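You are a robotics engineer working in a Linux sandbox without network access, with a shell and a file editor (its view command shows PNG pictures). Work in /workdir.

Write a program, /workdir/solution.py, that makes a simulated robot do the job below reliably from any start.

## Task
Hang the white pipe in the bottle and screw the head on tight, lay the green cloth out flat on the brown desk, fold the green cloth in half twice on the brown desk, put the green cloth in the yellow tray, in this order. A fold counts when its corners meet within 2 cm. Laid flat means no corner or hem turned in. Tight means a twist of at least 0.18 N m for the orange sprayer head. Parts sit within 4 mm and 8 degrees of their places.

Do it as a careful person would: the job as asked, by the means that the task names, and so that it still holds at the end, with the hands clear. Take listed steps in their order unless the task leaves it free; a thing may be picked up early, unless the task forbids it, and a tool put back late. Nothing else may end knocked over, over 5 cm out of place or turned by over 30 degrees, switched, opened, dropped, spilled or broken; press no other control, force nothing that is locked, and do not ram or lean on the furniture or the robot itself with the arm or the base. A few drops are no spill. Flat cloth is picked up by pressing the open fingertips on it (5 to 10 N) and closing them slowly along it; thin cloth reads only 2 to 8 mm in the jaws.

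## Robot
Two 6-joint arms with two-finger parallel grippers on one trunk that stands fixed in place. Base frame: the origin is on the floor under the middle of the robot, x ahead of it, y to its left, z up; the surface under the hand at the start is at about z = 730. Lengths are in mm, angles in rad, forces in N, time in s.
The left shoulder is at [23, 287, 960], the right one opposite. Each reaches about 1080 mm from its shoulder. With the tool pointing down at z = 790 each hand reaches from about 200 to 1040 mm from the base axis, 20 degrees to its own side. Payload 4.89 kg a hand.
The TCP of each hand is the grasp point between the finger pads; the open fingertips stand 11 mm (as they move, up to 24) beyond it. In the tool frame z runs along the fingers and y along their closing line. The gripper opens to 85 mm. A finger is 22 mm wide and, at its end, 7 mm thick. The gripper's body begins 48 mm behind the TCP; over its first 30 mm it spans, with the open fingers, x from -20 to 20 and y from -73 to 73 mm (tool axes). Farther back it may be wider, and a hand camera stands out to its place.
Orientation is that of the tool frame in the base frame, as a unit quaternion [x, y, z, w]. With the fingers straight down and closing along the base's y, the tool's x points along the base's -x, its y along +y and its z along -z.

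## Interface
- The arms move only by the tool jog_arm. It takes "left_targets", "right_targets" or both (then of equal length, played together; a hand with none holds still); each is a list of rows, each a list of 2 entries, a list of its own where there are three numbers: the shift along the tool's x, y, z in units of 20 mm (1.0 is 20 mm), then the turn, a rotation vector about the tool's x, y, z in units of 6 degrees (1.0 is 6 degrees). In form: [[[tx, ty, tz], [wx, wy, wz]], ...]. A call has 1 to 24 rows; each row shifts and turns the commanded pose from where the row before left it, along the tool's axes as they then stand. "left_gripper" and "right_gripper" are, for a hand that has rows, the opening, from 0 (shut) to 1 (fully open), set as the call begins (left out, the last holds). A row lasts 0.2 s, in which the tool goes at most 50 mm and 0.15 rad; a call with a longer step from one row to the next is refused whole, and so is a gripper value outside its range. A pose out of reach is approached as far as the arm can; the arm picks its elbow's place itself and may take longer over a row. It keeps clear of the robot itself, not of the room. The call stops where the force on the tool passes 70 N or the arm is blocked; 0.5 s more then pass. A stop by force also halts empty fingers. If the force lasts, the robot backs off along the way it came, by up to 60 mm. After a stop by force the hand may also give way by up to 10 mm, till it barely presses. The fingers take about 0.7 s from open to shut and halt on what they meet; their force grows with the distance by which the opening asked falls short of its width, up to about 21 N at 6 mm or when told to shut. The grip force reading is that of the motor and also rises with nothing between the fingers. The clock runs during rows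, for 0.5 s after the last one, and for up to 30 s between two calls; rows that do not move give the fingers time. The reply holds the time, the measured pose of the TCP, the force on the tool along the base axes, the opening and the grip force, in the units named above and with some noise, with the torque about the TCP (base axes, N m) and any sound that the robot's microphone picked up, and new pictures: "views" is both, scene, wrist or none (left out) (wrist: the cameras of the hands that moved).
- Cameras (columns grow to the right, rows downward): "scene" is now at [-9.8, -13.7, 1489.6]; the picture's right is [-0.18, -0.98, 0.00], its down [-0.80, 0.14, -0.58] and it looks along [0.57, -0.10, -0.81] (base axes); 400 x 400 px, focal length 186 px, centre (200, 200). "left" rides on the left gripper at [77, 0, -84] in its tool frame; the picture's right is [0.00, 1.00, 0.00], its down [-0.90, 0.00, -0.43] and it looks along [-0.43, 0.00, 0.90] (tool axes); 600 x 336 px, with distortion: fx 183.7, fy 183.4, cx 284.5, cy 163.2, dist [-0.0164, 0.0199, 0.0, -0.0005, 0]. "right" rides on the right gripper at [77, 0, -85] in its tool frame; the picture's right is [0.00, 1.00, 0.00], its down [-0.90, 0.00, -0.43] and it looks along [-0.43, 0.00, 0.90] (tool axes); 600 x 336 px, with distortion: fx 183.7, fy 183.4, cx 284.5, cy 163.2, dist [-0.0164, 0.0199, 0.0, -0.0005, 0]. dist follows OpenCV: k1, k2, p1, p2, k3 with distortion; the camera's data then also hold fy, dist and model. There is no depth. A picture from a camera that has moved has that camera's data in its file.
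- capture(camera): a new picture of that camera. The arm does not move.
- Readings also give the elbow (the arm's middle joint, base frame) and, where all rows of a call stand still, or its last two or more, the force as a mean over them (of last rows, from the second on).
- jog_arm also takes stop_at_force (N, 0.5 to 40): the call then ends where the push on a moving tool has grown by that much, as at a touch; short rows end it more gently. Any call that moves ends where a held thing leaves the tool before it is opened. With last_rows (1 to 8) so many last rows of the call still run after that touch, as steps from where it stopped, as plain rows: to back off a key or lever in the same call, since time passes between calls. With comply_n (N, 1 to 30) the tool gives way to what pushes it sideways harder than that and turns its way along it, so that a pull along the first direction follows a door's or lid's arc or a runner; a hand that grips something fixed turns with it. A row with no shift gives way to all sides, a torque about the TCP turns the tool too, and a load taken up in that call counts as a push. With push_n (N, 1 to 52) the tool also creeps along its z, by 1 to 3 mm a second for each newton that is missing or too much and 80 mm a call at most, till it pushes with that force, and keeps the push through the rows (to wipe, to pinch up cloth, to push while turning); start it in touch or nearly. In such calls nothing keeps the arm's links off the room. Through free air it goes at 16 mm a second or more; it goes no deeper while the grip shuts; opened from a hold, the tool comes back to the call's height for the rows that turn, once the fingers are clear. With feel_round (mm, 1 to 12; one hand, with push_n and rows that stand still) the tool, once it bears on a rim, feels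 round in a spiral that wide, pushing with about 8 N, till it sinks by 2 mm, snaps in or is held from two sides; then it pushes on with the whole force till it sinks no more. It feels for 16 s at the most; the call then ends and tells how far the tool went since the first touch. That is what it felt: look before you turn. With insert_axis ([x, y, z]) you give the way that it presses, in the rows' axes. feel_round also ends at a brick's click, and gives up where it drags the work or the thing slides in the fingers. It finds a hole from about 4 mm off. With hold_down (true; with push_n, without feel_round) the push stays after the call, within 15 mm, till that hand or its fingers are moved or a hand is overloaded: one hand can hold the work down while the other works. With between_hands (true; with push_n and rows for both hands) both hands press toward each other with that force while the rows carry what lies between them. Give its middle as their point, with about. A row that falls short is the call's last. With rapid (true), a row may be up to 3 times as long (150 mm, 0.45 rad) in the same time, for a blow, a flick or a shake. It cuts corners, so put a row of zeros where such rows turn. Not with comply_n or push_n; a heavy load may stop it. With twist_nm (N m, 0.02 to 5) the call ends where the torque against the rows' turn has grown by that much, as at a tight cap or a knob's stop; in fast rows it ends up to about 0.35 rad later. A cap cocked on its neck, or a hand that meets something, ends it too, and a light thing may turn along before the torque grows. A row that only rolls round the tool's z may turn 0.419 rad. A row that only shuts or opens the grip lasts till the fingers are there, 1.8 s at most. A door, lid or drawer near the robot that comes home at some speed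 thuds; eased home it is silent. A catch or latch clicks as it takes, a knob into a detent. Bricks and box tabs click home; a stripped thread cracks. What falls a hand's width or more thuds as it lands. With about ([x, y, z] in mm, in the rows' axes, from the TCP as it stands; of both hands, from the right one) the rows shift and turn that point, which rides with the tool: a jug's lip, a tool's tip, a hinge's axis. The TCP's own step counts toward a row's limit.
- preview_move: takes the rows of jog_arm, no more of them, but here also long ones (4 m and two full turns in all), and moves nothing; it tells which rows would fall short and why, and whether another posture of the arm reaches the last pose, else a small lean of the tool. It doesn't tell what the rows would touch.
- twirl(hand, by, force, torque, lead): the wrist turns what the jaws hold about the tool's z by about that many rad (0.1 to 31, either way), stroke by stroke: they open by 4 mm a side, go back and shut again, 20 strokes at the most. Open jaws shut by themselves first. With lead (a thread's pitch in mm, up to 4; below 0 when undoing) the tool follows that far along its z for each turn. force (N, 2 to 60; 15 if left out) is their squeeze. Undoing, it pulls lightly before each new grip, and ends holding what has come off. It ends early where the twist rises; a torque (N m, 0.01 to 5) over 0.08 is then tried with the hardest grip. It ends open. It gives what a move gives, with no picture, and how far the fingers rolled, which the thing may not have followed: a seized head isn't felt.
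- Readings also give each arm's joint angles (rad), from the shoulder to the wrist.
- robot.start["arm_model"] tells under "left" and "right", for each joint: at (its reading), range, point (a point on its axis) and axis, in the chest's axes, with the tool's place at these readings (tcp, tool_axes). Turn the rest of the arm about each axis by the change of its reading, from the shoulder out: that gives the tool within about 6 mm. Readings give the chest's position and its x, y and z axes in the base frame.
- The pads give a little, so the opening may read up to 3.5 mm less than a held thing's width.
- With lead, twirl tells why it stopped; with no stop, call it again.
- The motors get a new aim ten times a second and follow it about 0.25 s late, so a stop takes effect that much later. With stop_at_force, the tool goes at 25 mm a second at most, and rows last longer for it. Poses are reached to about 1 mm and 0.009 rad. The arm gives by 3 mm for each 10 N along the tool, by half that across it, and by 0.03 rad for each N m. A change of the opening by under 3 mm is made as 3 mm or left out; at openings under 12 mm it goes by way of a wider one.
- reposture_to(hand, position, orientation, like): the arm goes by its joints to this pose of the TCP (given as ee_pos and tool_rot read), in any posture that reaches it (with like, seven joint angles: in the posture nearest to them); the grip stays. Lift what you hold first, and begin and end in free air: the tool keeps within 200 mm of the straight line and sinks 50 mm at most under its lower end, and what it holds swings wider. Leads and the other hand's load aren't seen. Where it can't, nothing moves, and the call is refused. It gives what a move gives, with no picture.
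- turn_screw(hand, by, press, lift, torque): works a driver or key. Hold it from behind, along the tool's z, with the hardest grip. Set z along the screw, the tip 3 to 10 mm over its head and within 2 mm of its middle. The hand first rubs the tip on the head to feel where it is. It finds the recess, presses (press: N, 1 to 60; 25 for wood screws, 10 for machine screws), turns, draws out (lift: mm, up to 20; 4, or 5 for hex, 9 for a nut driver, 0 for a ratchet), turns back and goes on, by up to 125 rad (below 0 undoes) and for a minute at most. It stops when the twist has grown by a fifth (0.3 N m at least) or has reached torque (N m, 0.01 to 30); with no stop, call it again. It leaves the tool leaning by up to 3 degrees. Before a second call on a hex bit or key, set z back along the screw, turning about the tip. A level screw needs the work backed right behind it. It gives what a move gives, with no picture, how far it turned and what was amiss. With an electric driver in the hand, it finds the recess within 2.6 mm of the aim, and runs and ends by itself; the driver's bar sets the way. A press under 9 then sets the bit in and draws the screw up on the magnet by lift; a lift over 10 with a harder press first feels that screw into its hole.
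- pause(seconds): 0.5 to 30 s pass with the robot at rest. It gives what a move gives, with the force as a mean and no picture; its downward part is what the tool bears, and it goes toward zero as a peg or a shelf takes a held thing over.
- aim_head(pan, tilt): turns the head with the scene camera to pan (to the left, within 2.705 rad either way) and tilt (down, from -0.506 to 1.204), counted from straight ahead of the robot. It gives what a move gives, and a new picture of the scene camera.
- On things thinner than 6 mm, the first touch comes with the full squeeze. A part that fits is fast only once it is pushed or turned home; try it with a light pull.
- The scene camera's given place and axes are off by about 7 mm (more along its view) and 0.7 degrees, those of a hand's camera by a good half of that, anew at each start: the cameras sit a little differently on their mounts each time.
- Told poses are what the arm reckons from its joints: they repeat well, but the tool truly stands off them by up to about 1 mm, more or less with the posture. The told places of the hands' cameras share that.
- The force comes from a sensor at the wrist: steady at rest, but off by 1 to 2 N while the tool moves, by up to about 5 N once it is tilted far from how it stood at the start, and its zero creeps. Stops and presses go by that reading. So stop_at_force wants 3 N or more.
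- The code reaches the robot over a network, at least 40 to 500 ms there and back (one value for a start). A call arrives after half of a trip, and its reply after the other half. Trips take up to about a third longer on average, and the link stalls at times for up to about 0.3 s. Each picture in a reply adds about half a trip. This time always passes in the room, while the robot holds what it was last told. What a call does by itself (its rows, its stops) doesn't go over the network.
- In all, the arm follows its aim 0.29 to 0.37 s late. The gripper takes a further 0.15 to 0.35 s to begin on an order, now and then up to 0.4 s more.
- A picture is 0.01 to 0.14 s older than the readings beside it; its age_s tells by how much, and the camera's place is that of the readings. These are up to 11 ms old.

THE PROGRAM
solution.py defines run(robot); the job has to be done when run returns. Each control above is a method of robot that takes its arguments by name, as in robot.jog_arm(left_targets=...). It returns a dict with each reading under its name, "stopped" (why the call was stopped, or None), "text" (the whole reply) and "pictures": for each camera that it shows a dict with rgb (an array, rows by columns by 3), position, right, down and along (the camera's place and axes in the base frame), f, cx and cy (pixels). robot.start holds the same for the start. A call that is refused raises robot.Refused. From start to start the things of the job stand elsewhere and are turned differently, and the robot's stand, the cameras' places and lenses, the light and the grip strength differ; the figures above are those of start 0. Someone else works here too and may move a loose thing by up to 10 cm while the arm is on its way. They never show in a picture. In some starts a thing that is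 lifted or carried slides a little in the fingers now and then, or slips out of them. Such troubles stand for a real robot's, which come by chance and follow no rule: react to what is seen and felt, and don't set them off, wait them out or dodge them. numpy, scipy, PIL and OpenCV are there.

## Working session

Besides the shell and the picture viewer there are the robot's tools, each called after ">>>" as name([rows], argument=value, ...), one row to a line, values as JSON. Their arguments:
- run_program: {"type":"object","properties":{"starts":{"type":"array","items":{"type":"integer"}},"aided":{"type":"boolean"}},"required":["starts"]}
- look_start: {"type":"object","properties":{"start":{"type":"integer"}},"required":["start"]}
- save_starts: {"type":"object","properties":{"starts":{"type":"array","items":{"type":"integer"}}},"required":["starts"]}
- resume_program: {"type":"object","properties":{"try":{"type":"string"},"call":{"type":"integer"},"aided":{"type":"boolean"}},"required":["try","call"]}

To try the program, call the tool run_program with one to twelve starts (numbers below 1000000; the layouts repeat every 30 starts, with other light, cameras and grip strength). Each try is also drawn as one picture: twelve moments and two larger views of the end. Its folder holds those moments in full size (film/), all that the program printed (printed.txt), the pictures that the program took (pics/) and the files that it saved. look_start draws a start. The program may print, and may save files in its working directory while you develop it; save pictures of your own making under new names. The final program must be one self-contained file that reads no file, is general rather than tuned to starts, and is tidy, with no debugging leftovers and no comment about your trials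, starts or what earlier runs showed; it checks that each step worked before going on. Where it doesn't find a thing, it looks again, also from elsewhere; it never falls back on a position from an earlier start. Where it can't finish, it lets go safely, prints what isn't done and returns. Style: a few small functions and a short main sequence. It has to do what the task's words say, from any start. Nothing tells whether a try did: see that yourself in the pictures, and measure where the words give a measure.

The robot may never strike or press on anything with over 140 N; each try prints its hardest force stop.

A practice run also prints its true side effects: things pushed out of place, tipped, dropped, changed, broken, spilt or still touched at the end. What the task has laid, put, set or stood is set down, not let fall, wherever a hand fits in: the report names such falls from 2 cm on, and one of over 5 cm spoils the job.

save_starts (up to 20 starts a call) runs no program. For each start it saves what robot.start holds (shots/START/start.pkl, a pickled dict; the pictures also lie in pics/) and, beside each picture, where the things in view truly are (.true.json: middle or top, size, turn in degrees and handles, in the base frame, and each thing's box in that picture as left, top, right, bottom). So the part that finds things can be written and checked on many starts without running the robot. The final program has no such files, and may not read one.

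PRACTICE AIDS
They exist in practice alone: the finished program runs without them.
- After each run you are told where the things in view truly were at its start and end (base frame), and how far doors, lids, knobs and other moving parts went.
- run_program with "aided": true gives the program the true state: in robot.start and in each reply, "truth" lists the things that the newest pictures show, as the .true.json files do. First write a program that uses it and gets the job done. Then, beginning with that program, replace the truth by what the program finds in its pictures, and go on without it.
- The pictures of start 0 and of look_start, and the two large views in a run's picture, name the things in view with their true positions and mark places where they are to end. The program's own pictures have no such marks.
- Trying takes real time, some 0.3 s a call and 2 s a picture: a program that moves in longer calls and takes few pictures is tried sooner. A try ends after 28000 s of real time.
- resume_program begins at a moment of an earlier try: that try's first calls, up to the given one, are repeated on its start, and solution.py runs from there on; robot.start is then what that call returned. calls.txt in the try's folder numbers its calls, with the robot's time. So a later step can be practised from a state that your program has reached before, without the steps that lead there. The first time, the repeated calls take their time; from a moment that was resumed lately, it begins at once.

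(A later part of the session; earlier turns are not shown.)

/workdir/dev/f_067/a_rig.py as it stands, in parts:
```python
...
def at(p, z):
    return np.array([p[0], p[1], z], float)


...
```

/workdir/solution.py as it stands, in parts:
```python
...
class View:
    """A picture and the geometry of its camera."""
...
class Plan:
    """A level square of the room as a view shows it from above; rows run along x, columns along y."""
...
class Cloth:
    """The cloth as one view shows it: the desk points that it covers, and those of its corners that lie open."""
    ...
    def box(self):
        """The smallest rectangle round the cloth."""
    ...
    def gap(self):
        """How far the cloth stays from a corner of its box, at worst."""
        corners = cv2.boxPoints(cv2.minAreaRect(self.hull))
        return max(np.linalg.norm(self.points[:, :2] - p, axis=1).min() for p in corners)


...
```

View /workdir/tmp/m.png

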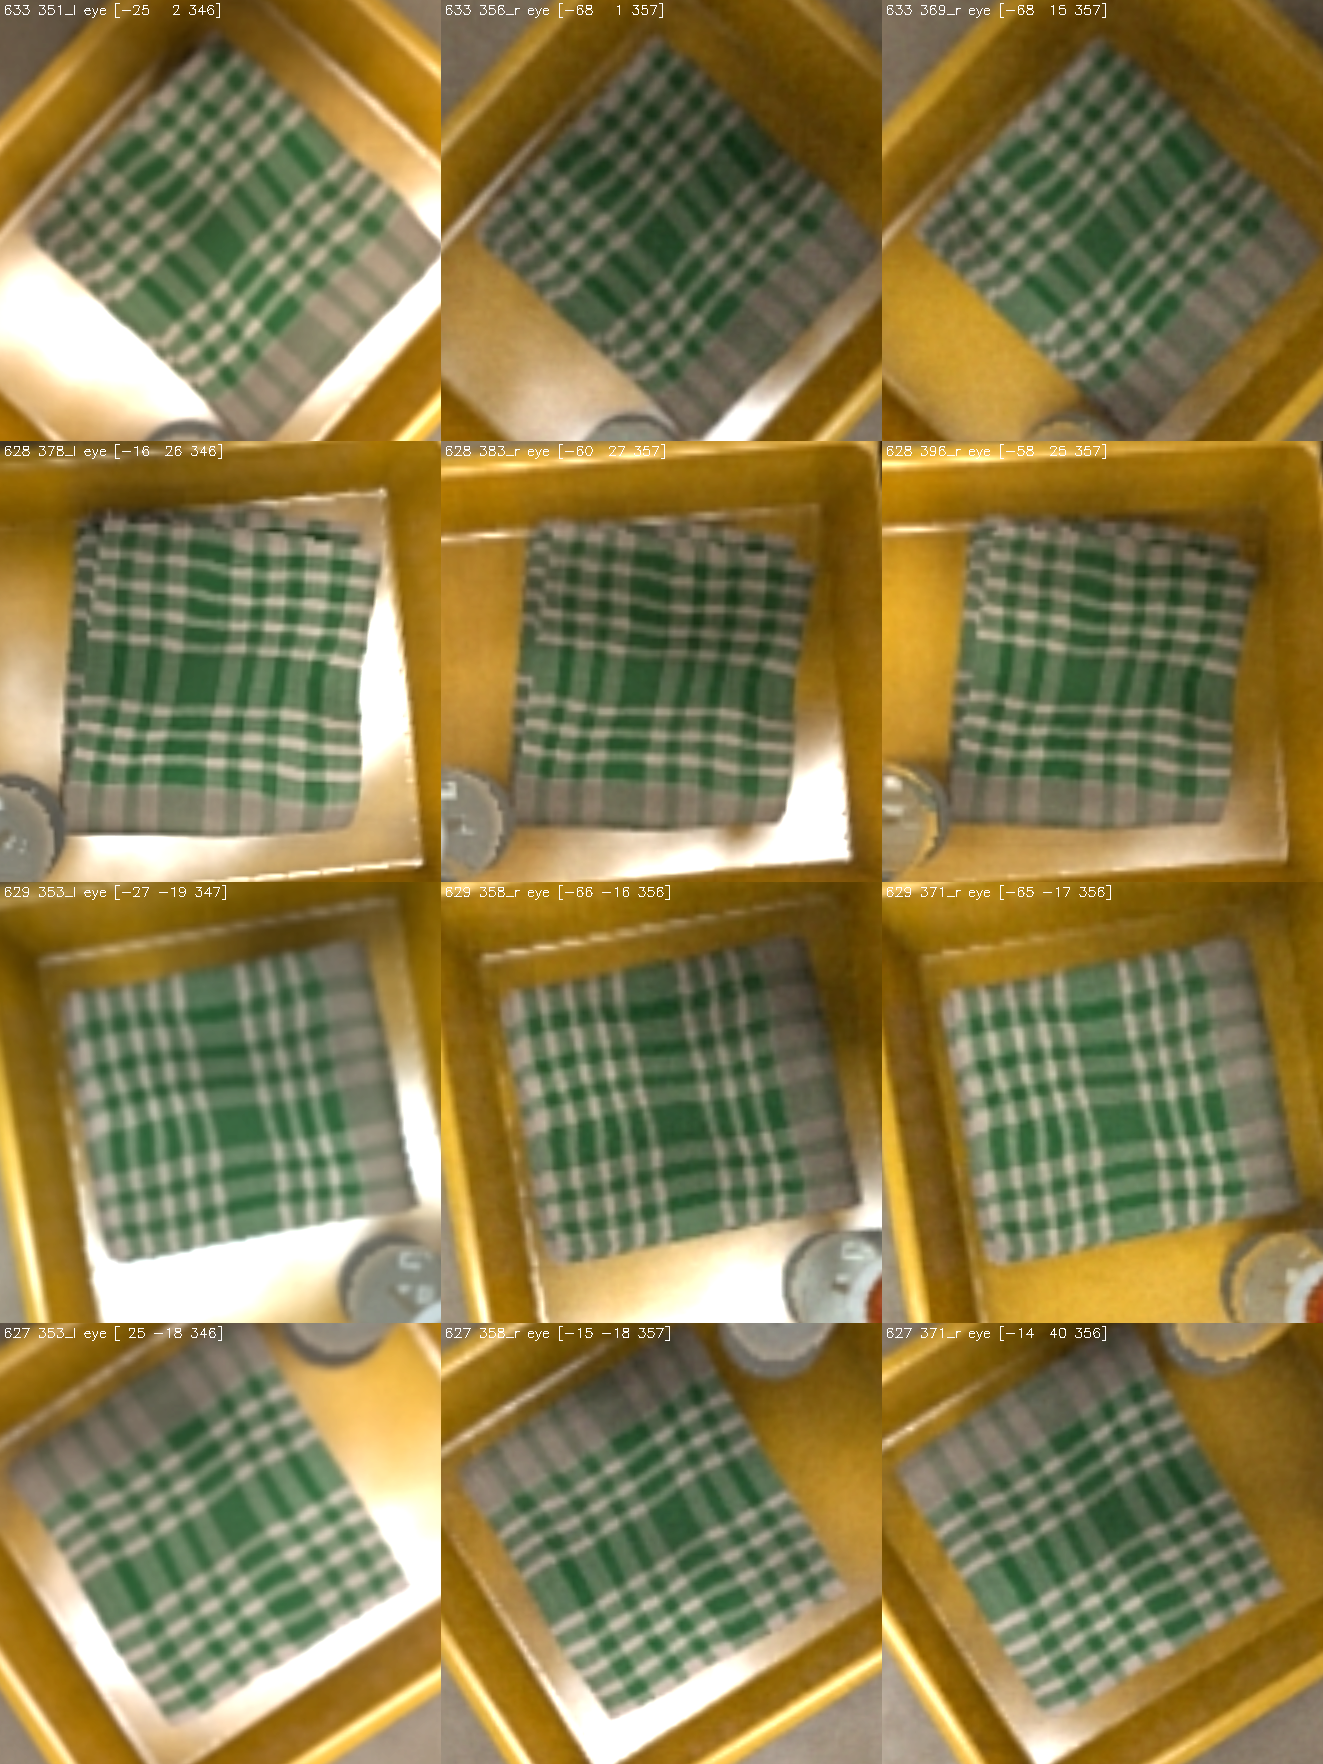

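```bash
cd /workdir/dev; python3 - <<'E'
import numpy as np
D={624:([523,-429],[614,-394],165,[641,-399],[[603,-308,742],[603,-312,743],[601,-307,735],[603,-308,737]]),
625:([679,-252],[702,-349],68,[702,-365],[[795,-344,736],[793,-341,735],[796,-346,743],[795,-342,743]]),
626:([621,-309],[653,-400],75,[648,-430],[[737,-386,743],[735,-392,743],[732,-377,735],[736,-381,735]]),
627:([664,-417],[574,-377],-58,[563,-360],[[529,-455,738],[531,-451,741],[531,-453,735],[530,-451,737]]),
628:([532,-224],[594,-303],94,[606,-322],[[684,-274,747],[679,-274,749],[684,-260,736],[685,-268,746]]),
629:([647,-320],[716,-251],-170,[737,-242],[[660,-181,740],[664,-185,748],[658,-180,735],[660,-176,736]]),
630:([509,-253],[565,-332],89,[574,-361],[[659,-308,737],[657,-310,740],[654,-305,735],[657,-308,736]]),
631:([596,-223],[607,-320],62,[598,-348],[[694,-325,738],[688,-323,741],[693,-318,735],[694,-318,737]]),
632:([401,-262],[494,-235],162,[512,-249],[[469,-163,743],[471,-162,742],[472,-158,737],[470,-163,735]]),
633:([556,-317],[654,-332],137,[671,-338],[[676,-239,740],[684,-252,758],[675,-238,735],[675,-239,737]])}
for k,(b,t,h,m,C) in D.items():
    b,t,m,C=map(np.array,(b,t,m,C)); u=np.array([np.cos(np.radians(h)),np.sin(np.radians(h))]); v=np.array([-u[1],u[0]])
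    u*=np.sign(u@(b-t)); v*=np.sign(v@(b-t)); F=np.array([u,v])
    print(k,'bottle',(F@(b-t)).round(),'middle',(F@(m-t)).round(),'K',[tuple(np.r_[F@(c[:2]-t),c[2]].round().astype(int).tolist()) for c in C])
E
grep -n "class Tray" -A12 f/*.py | head -30
```

```text
624 bottle [79. 57.] middle [-27.  -2.] K [(33, -80, 742), (32, -76, 743), (35, -81, 735), (33, -80, 737)]
625 bottle [81. 58.] middle [-15.  -6.] K [(39, -84, 736), (42, -81, 735), (38, -86, 743), (41, -84, 743)]
626 bottle [80. 54.] middle [-30.  -3.] K [(35, -78, 743), (29, -77, 743), (43, -70, 735), (40, -75, 735)]
627 bottle [82. 55.] middle [-20.  -0.] K [(42, -79, 738), (40, -76, 741), (42, -77, 735), (39, -77, 737)]
628 bottle [83. 56.] middle [-20. -11.] K [(23, -92, 747), (23, -87, 749), (37, -93, 736), (29, -93, 746)]
629 bottle [80. 56.] middle [-22.  -5.] K [(43, -79, 740), (40, -74, 748), (45, -80, 735), (42, -84, 736)]
630 bottle [78. 57.] middle [-29. -10.] K [(26, -94, 737), (24, -92, 740), (29, -89, 735), (26, -92, 736)]
631 bottle [80. 55.] middle [-29.  -5.] K [(36, -79, 738), (35, -73, 741), (42, -75, 735), (43, -76, 737)]
632 bottle [80. 54.] middle [-21.   8.] K [(46, -61, 743), (44, -62, 742), (45, -66, 737), (45, -61, 735)]
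633 bottle [82. 56.] middle [-17.  -7.] K [(47, -83, 740), (33, -79, 758), (49, -83, 735), (48, -82, 737)]
f/c_bottle.py:27:class Tray:
f/c_bottle.py-28-    """The tray, the bottle's neck in it, and the place where the tray belongs."""
f/c_bottle.py-29-
f/c_bottle.py-30-    def __init__(self, rig):
f/c_bottle.py-31-        self.rig = rig
f/c_bottle.py-32-        self.place = self.heading = self.neck = self.home = None
f/c_bottle.py-33-
f/c_bottle.py-34-    def find(self):
f/c_bottle.py-35-        rig, ahead = self.rig, at(640 * X, DESK)
f/c_bottle.py-36-        patch = yellow_patch(Plan(View(rig.robot.start["pictures"]["scene"]), ahead, 560, RIM, 5.0))
f/c_bottle.py-37-        _, self.place, self.heading = next(sightings(rig, find_tray, patch.mean(0) if len(patch) else ahead, 0.5))
f/c_bottle.py-38-        self.neck = next(sightings(rig, find_bottle, self.place, 0.75)).place
f/c_bottle.py-39-        self.home = self.place
```

```bash
cd /workdir/dev; cat > t_all.py <<'E'
import sys,glob,json,numpy as np,cv2
sys.path.insert(0,'/workdir/dev'); import final_070 as S
from PIL import Image
def load(f):
    j=json.load(open(f[:-4]+'.json')); j=j.get('camera',j) if isinstance(j.get('camera'),dict) else j
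    j['rgb']=np.array(Image.open(f).convert('RGB')); return S.View(j)
def tile(st,f,half):
    v=load(f); c=v.eye+v.axes[2]*(730-v.eye[2])/v.axes[2][2]; cl=S.Cloth(v,c); b=cl.box()
    p=S.Plan(v,cl.middle,half,732,half/150); im=cv2.resize(np.ascontiguousarray(np.clip(p.rgb[::-1,::-1]*1.3,0,255).astype(np.uint8)),(300,300))
    cv2.putText(im,'%d %s %dx%d g%d'%(st,f.split('/')[-1][:3],b.depth,b.width,cl.gap()),(3,14),0,0.45,(255,255,255),1); return im
cols=[]
for st in range(624,634):
    fs=sorted(glob.glob(f'/workdir/runs/070_start{st}/pics/*left.png')); z=[load(f).eye[2]-730 for f in fs]
    flat=max(i for i in range(len(fs)) if abs(z[i]-440)<8)
    strip=next(i for i in range(flat,len(fs)) if abs(z[i]-300)<8)
    stack=next(i for i in range(strip,len(fs)) if abs(z[i]-230)<8)
    cols.append(np.vstack([tile(st,fs[flat],200),tile(st,fs[strip],200),tile(st,fs[stack],105)]))
Image.fromarray(np.vstack([np.hstack(cols[:5]),np.hstack(cols[5:])])).save('/workdir/tmp/m.png')
E
python3 t_all.py; cmp ../solution.py final_070.py && cmp ../solution.py ../runs/070_start624/solution.py && echo same; grep -nE "dbg|open\(|import |print\(|start [0-9]|truth" ../solution.py; grep -n "def screw_head" -B32 -A32 ../solution.py
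```

```text
same
2:from collections import namedtuple
3:from itertools import combinations
5:import cv2
6:import numpy as np
7:from scipy import ndimage
8:from scipy.spatial.transform import Rotation as Rot
1367:            print(f"Not done ({trouble}): {'; '.join(list(steps)[n:])}")
783-    rig.settle("right", at(p, NECK + 68), R @ turn(-UP * np.pi))
784-    rig.go("right", at(p, NECK + 49), step=5, stop_at_force=5)
785-    rig.grip("right", 0, 3)
786-
787-
788-def tighten(rig):
789-    """Turns the head until the twist rises, then in small steps until it is firm; tells whether it got there."""
790-    rig.jog({"right": [STILL] * 3}, push_n=12)
791-    idle, careful = rig.now["right_torque"][2], 0
792-    for _ in range(45):
793-        room = 2.92 - posture("right", *rig.pose("right")).roll
794-        if room < 0.1:
795-            regrip(rig)
796-        elif careful:
797-            twist(rig, 0.04)
798-            careful -= 1
799-            if rig.now["right_torque"][2] - idle > 0.3:
800-                return True
801-        elif not twist(rig, min(room, 4.2), twist_nm=0.15):
802-            careful = 10
803-    return False
804-
805-
806-def head_top(rig, neck):
807-    """How high the head's top stands over the neck, by touch."""
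808-    rig.go("right", at(neck, NECK + 90), grip=0)
809-    rig.go("right", at(neck, NECK + 60), step=3, stop_at_force=4)
810-    height = head_height(rig) - FINGERTIP
811-    rig.go("right", at(neck, ABOVE))
812-    return height
813-
814-
815:def screw_head(rig, tray):
816-    for _ in range(6):
817-        tray.neck = find_neck(rig, tray.neck)
818-        _, p, R = pick(rig, find_head, 0.62, head_grasp, BODY, tray.place)
819-        wound = rolled("right", at(tray.neck, ABOVE), tool_down(np.pi), -2.85, -2.85)
820-        tray.neck = check_neck(rig, tray.neck, wound)
821-        if set_head_on(rig, tray.neck, wound):
822-            break
823-        rig.go("right", at(rig.place("right"), ABOVE + 10))
824-        leave_bottle(rig)
825-        put_back(rig, p, R, BODY)
826-    else:
827-        raise Trouble("the head would not go onto the neck")
828-    tight = tighten(rig)
829-    neck = at(rig.place("right"), DESK)
830-    rig.shift(["right"], 2 * UP)
831-    rig.let_go(["right"])
832-    down = head_top(rig, neck) < 51
833-    leave_bottle(rig)
834-    tray.look()
835-    tray.neck = neck
836-    if not (tight and down):
837-        raise Trouble("the head did not come tight")
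838-
839-
840-# ---- Handling the cloth
841-
842-BENCH = at([530, 170], DESK)
843-
844-
845-def survey(rig, around, height, hand="left"):
846-    """Looks at the cloth from above, keeping the wrist clear of the shelf over the desk's far side."""
847-    eye = at(np.clip(around[:2], [300, -60], [640 if height > 300 else 760, 650]), DESK + height)
```

View /workdir/tmp/m.png

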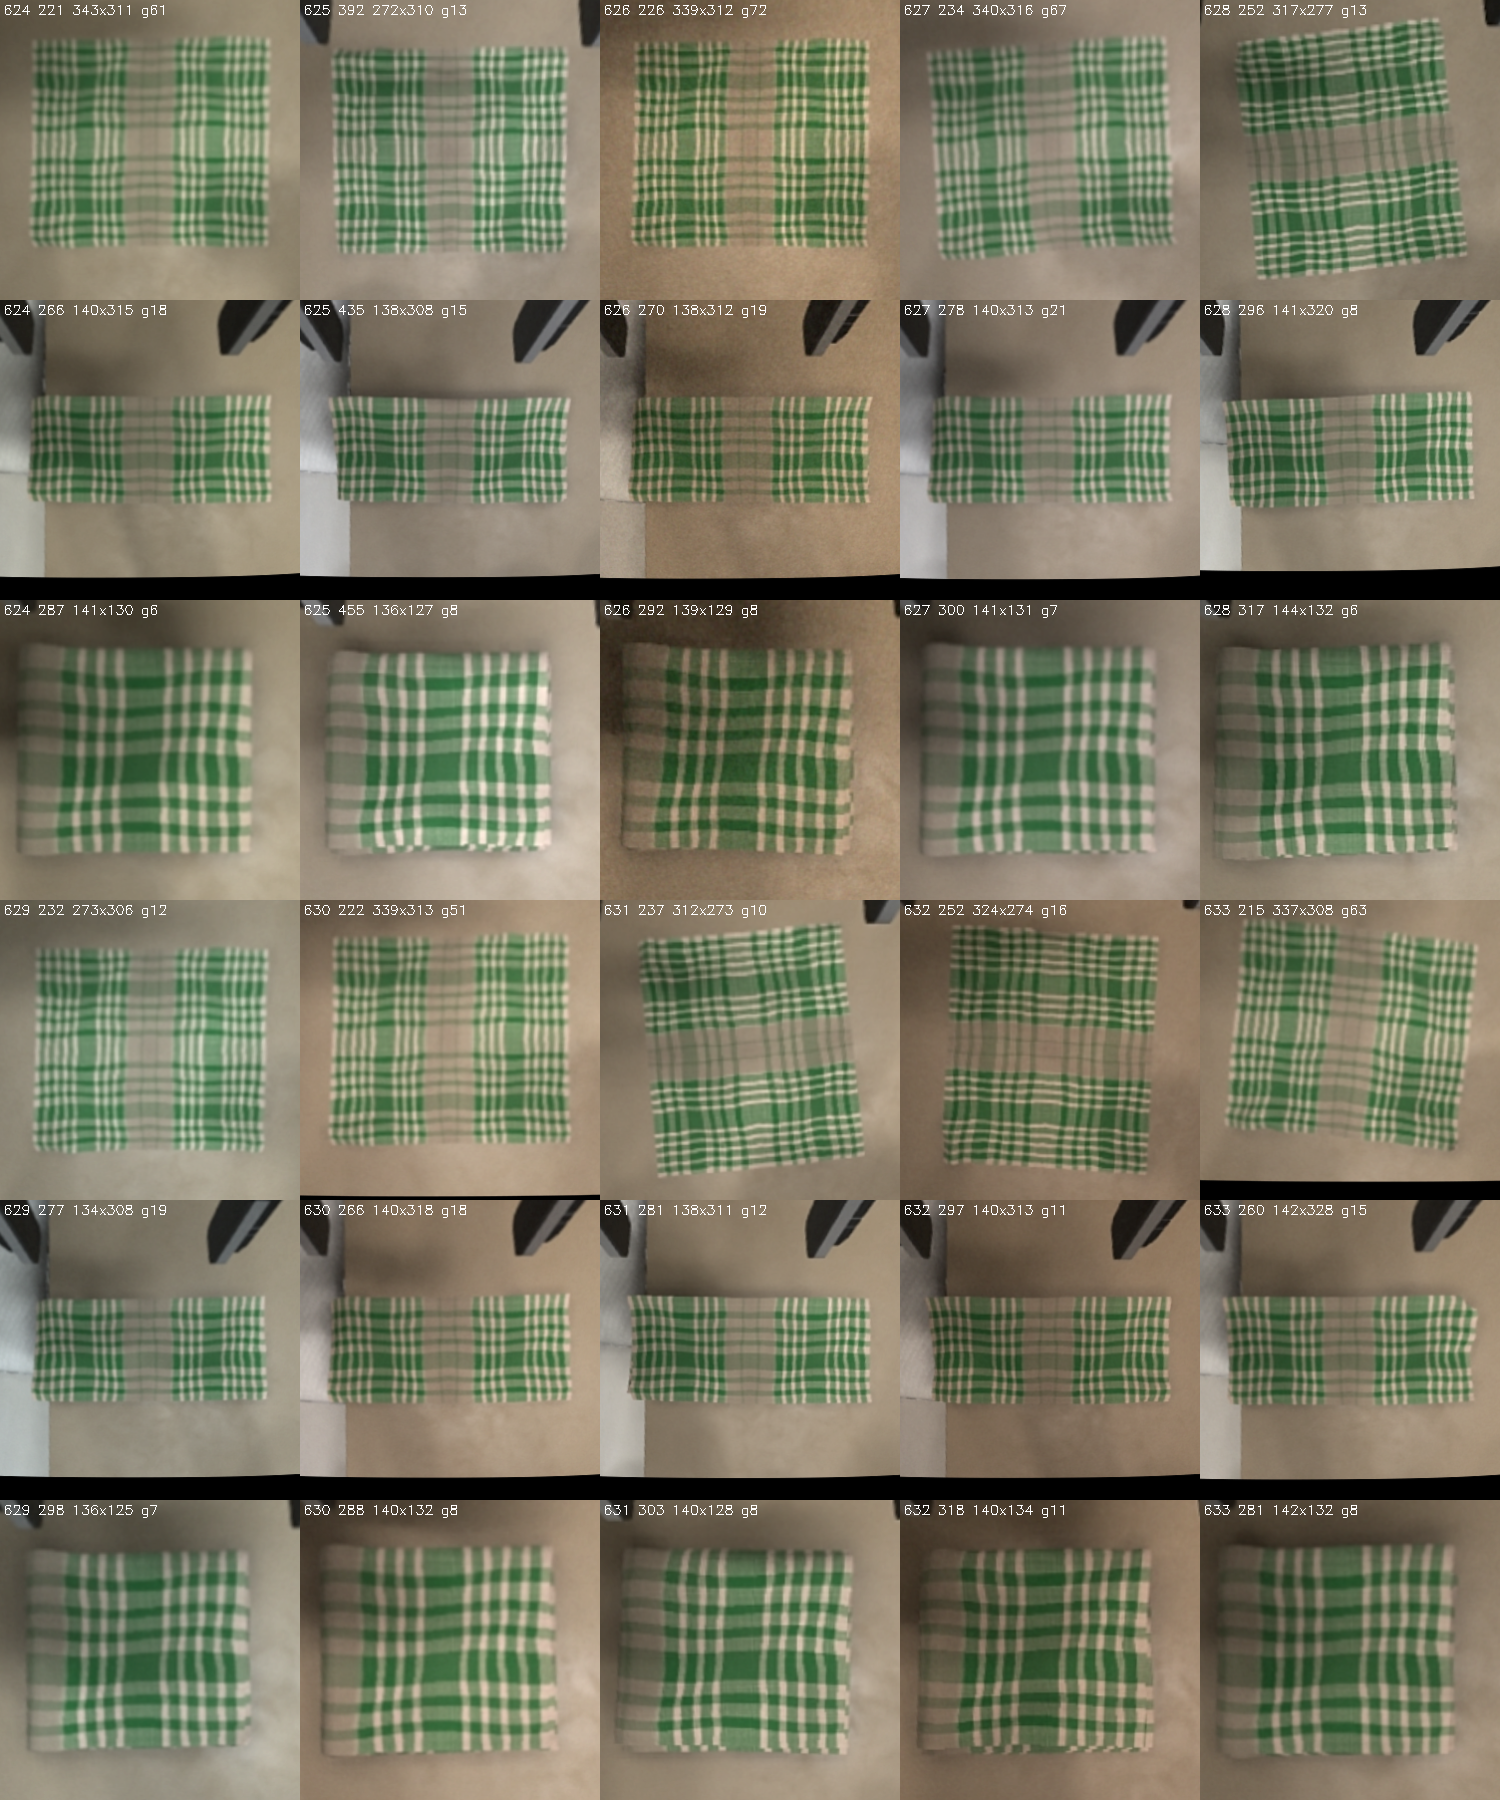

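```bash
cd /workdir/dev; python3 - <<'E'
import sys,glob,json,numpy as np,cv2
sys.path.insert(0,'/workdir/dev'); import final_070 as S
from PIL import Image
def load(f):
    j=json.load(open(f[:-4]+'.json')); j=j.get('camera',j) if isinstance(j.get('camera'),dict) else j
    j['rgb']=np.array(Image.open(f).convert('RGB')); return S.View(j)
for st in range(624,634):
    fs=sorted(glob.glob(f'/workdir/runs/070_start{st}/pics/*left.png')); V=[load(f) for f in fs]
    hi=[i for i,v in enumerate(V) if abs(v.eye[2]-1170)<8]; v=V[hi[-1]]
    cl=S.Cloth(v,S.at(v.eye,730)); b=cl.box()
    print(st,'flat %dx%d g%d'%(b.depth,b.width,cl.gap()),'surveys',len(hi),'first at',fs[hi[0]].split('/')[-1][:3])
    if st==625:
        T=[]
        for i in hi:
            p=S.Plan(V[i],S.BENCH,280,732,2.0); im=np.ascontiguousarray(np.clip(p.rgb[::-1,::-1]*1.3,0,255).astype(np.uint8)); cv2.putText(im,fs[i].split('/')[-1][:3],(3,14),0,0.5,(255,255,255),1); T.append(im)
        while len(T)%5: T.append(0*T[0])
        Image.fromarray(np.vstack([np.hstack(T[i:i+5]) for i in range(0,len(T),5)])).save('/workdir/tmp/m.png')
E
```

```text
624 flat 280x312 g12 surveys 3 first at 164
625 flat 272x308 g13 surveys 11 first at 174
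626 flat 278x310 g16 surveys 3 first at 168
627 flat 279x316 g13 surveys 3 first at 176
628 flat 317x277 g13 surveys 5 first at 164
629 flat 269x306 g12 surveys 3 first at 174
630 flat 280x314 g14 surveys 3 first at 164
631 flat 312x274 g9 surveys 3 first at 180
632 flat 315x274 g9 surveys 5 first at 166
633 flat 279x309 g11 surveys 4 first at 000
```

View /workdir/tmp/m.png

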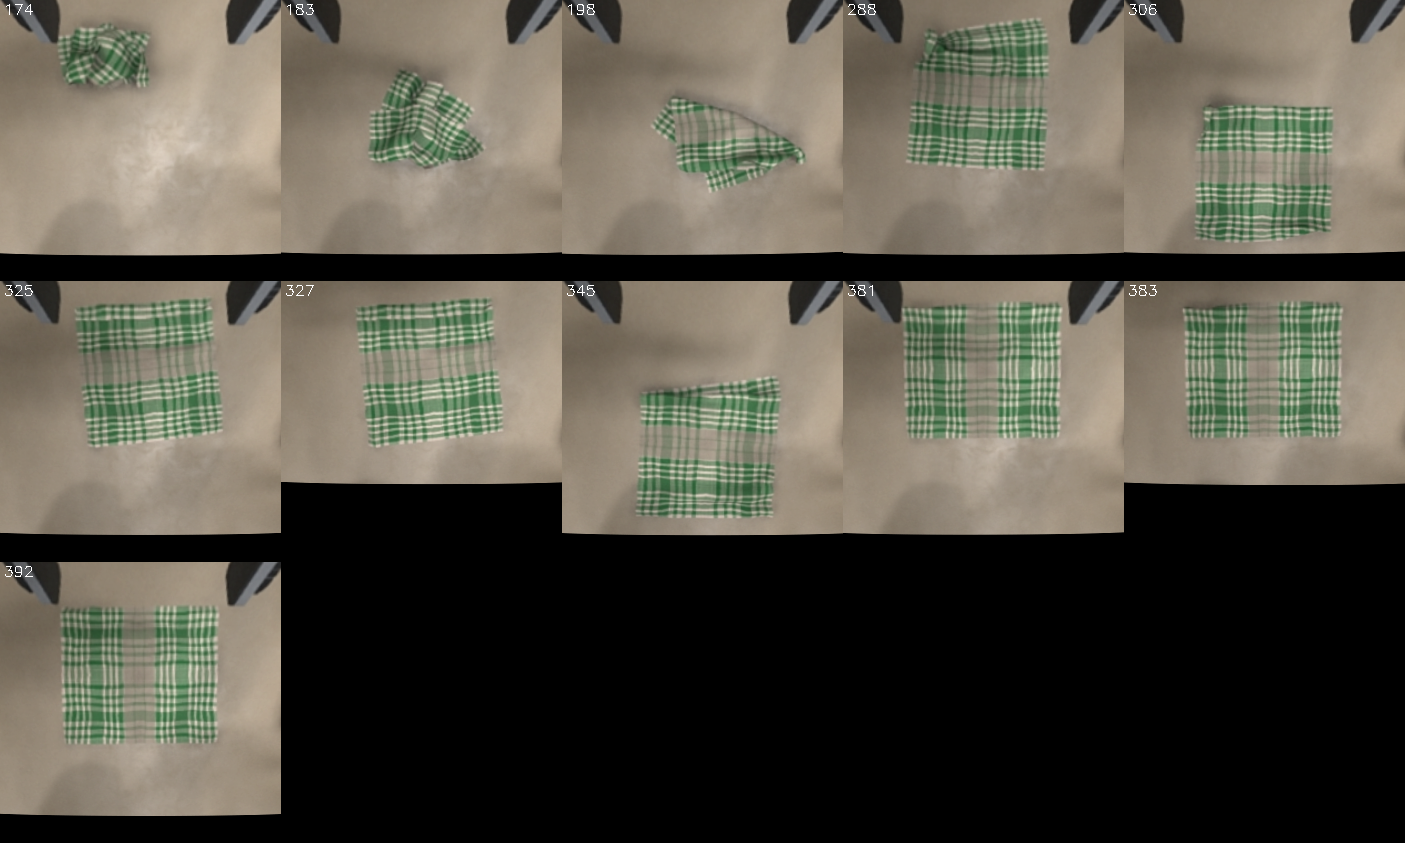

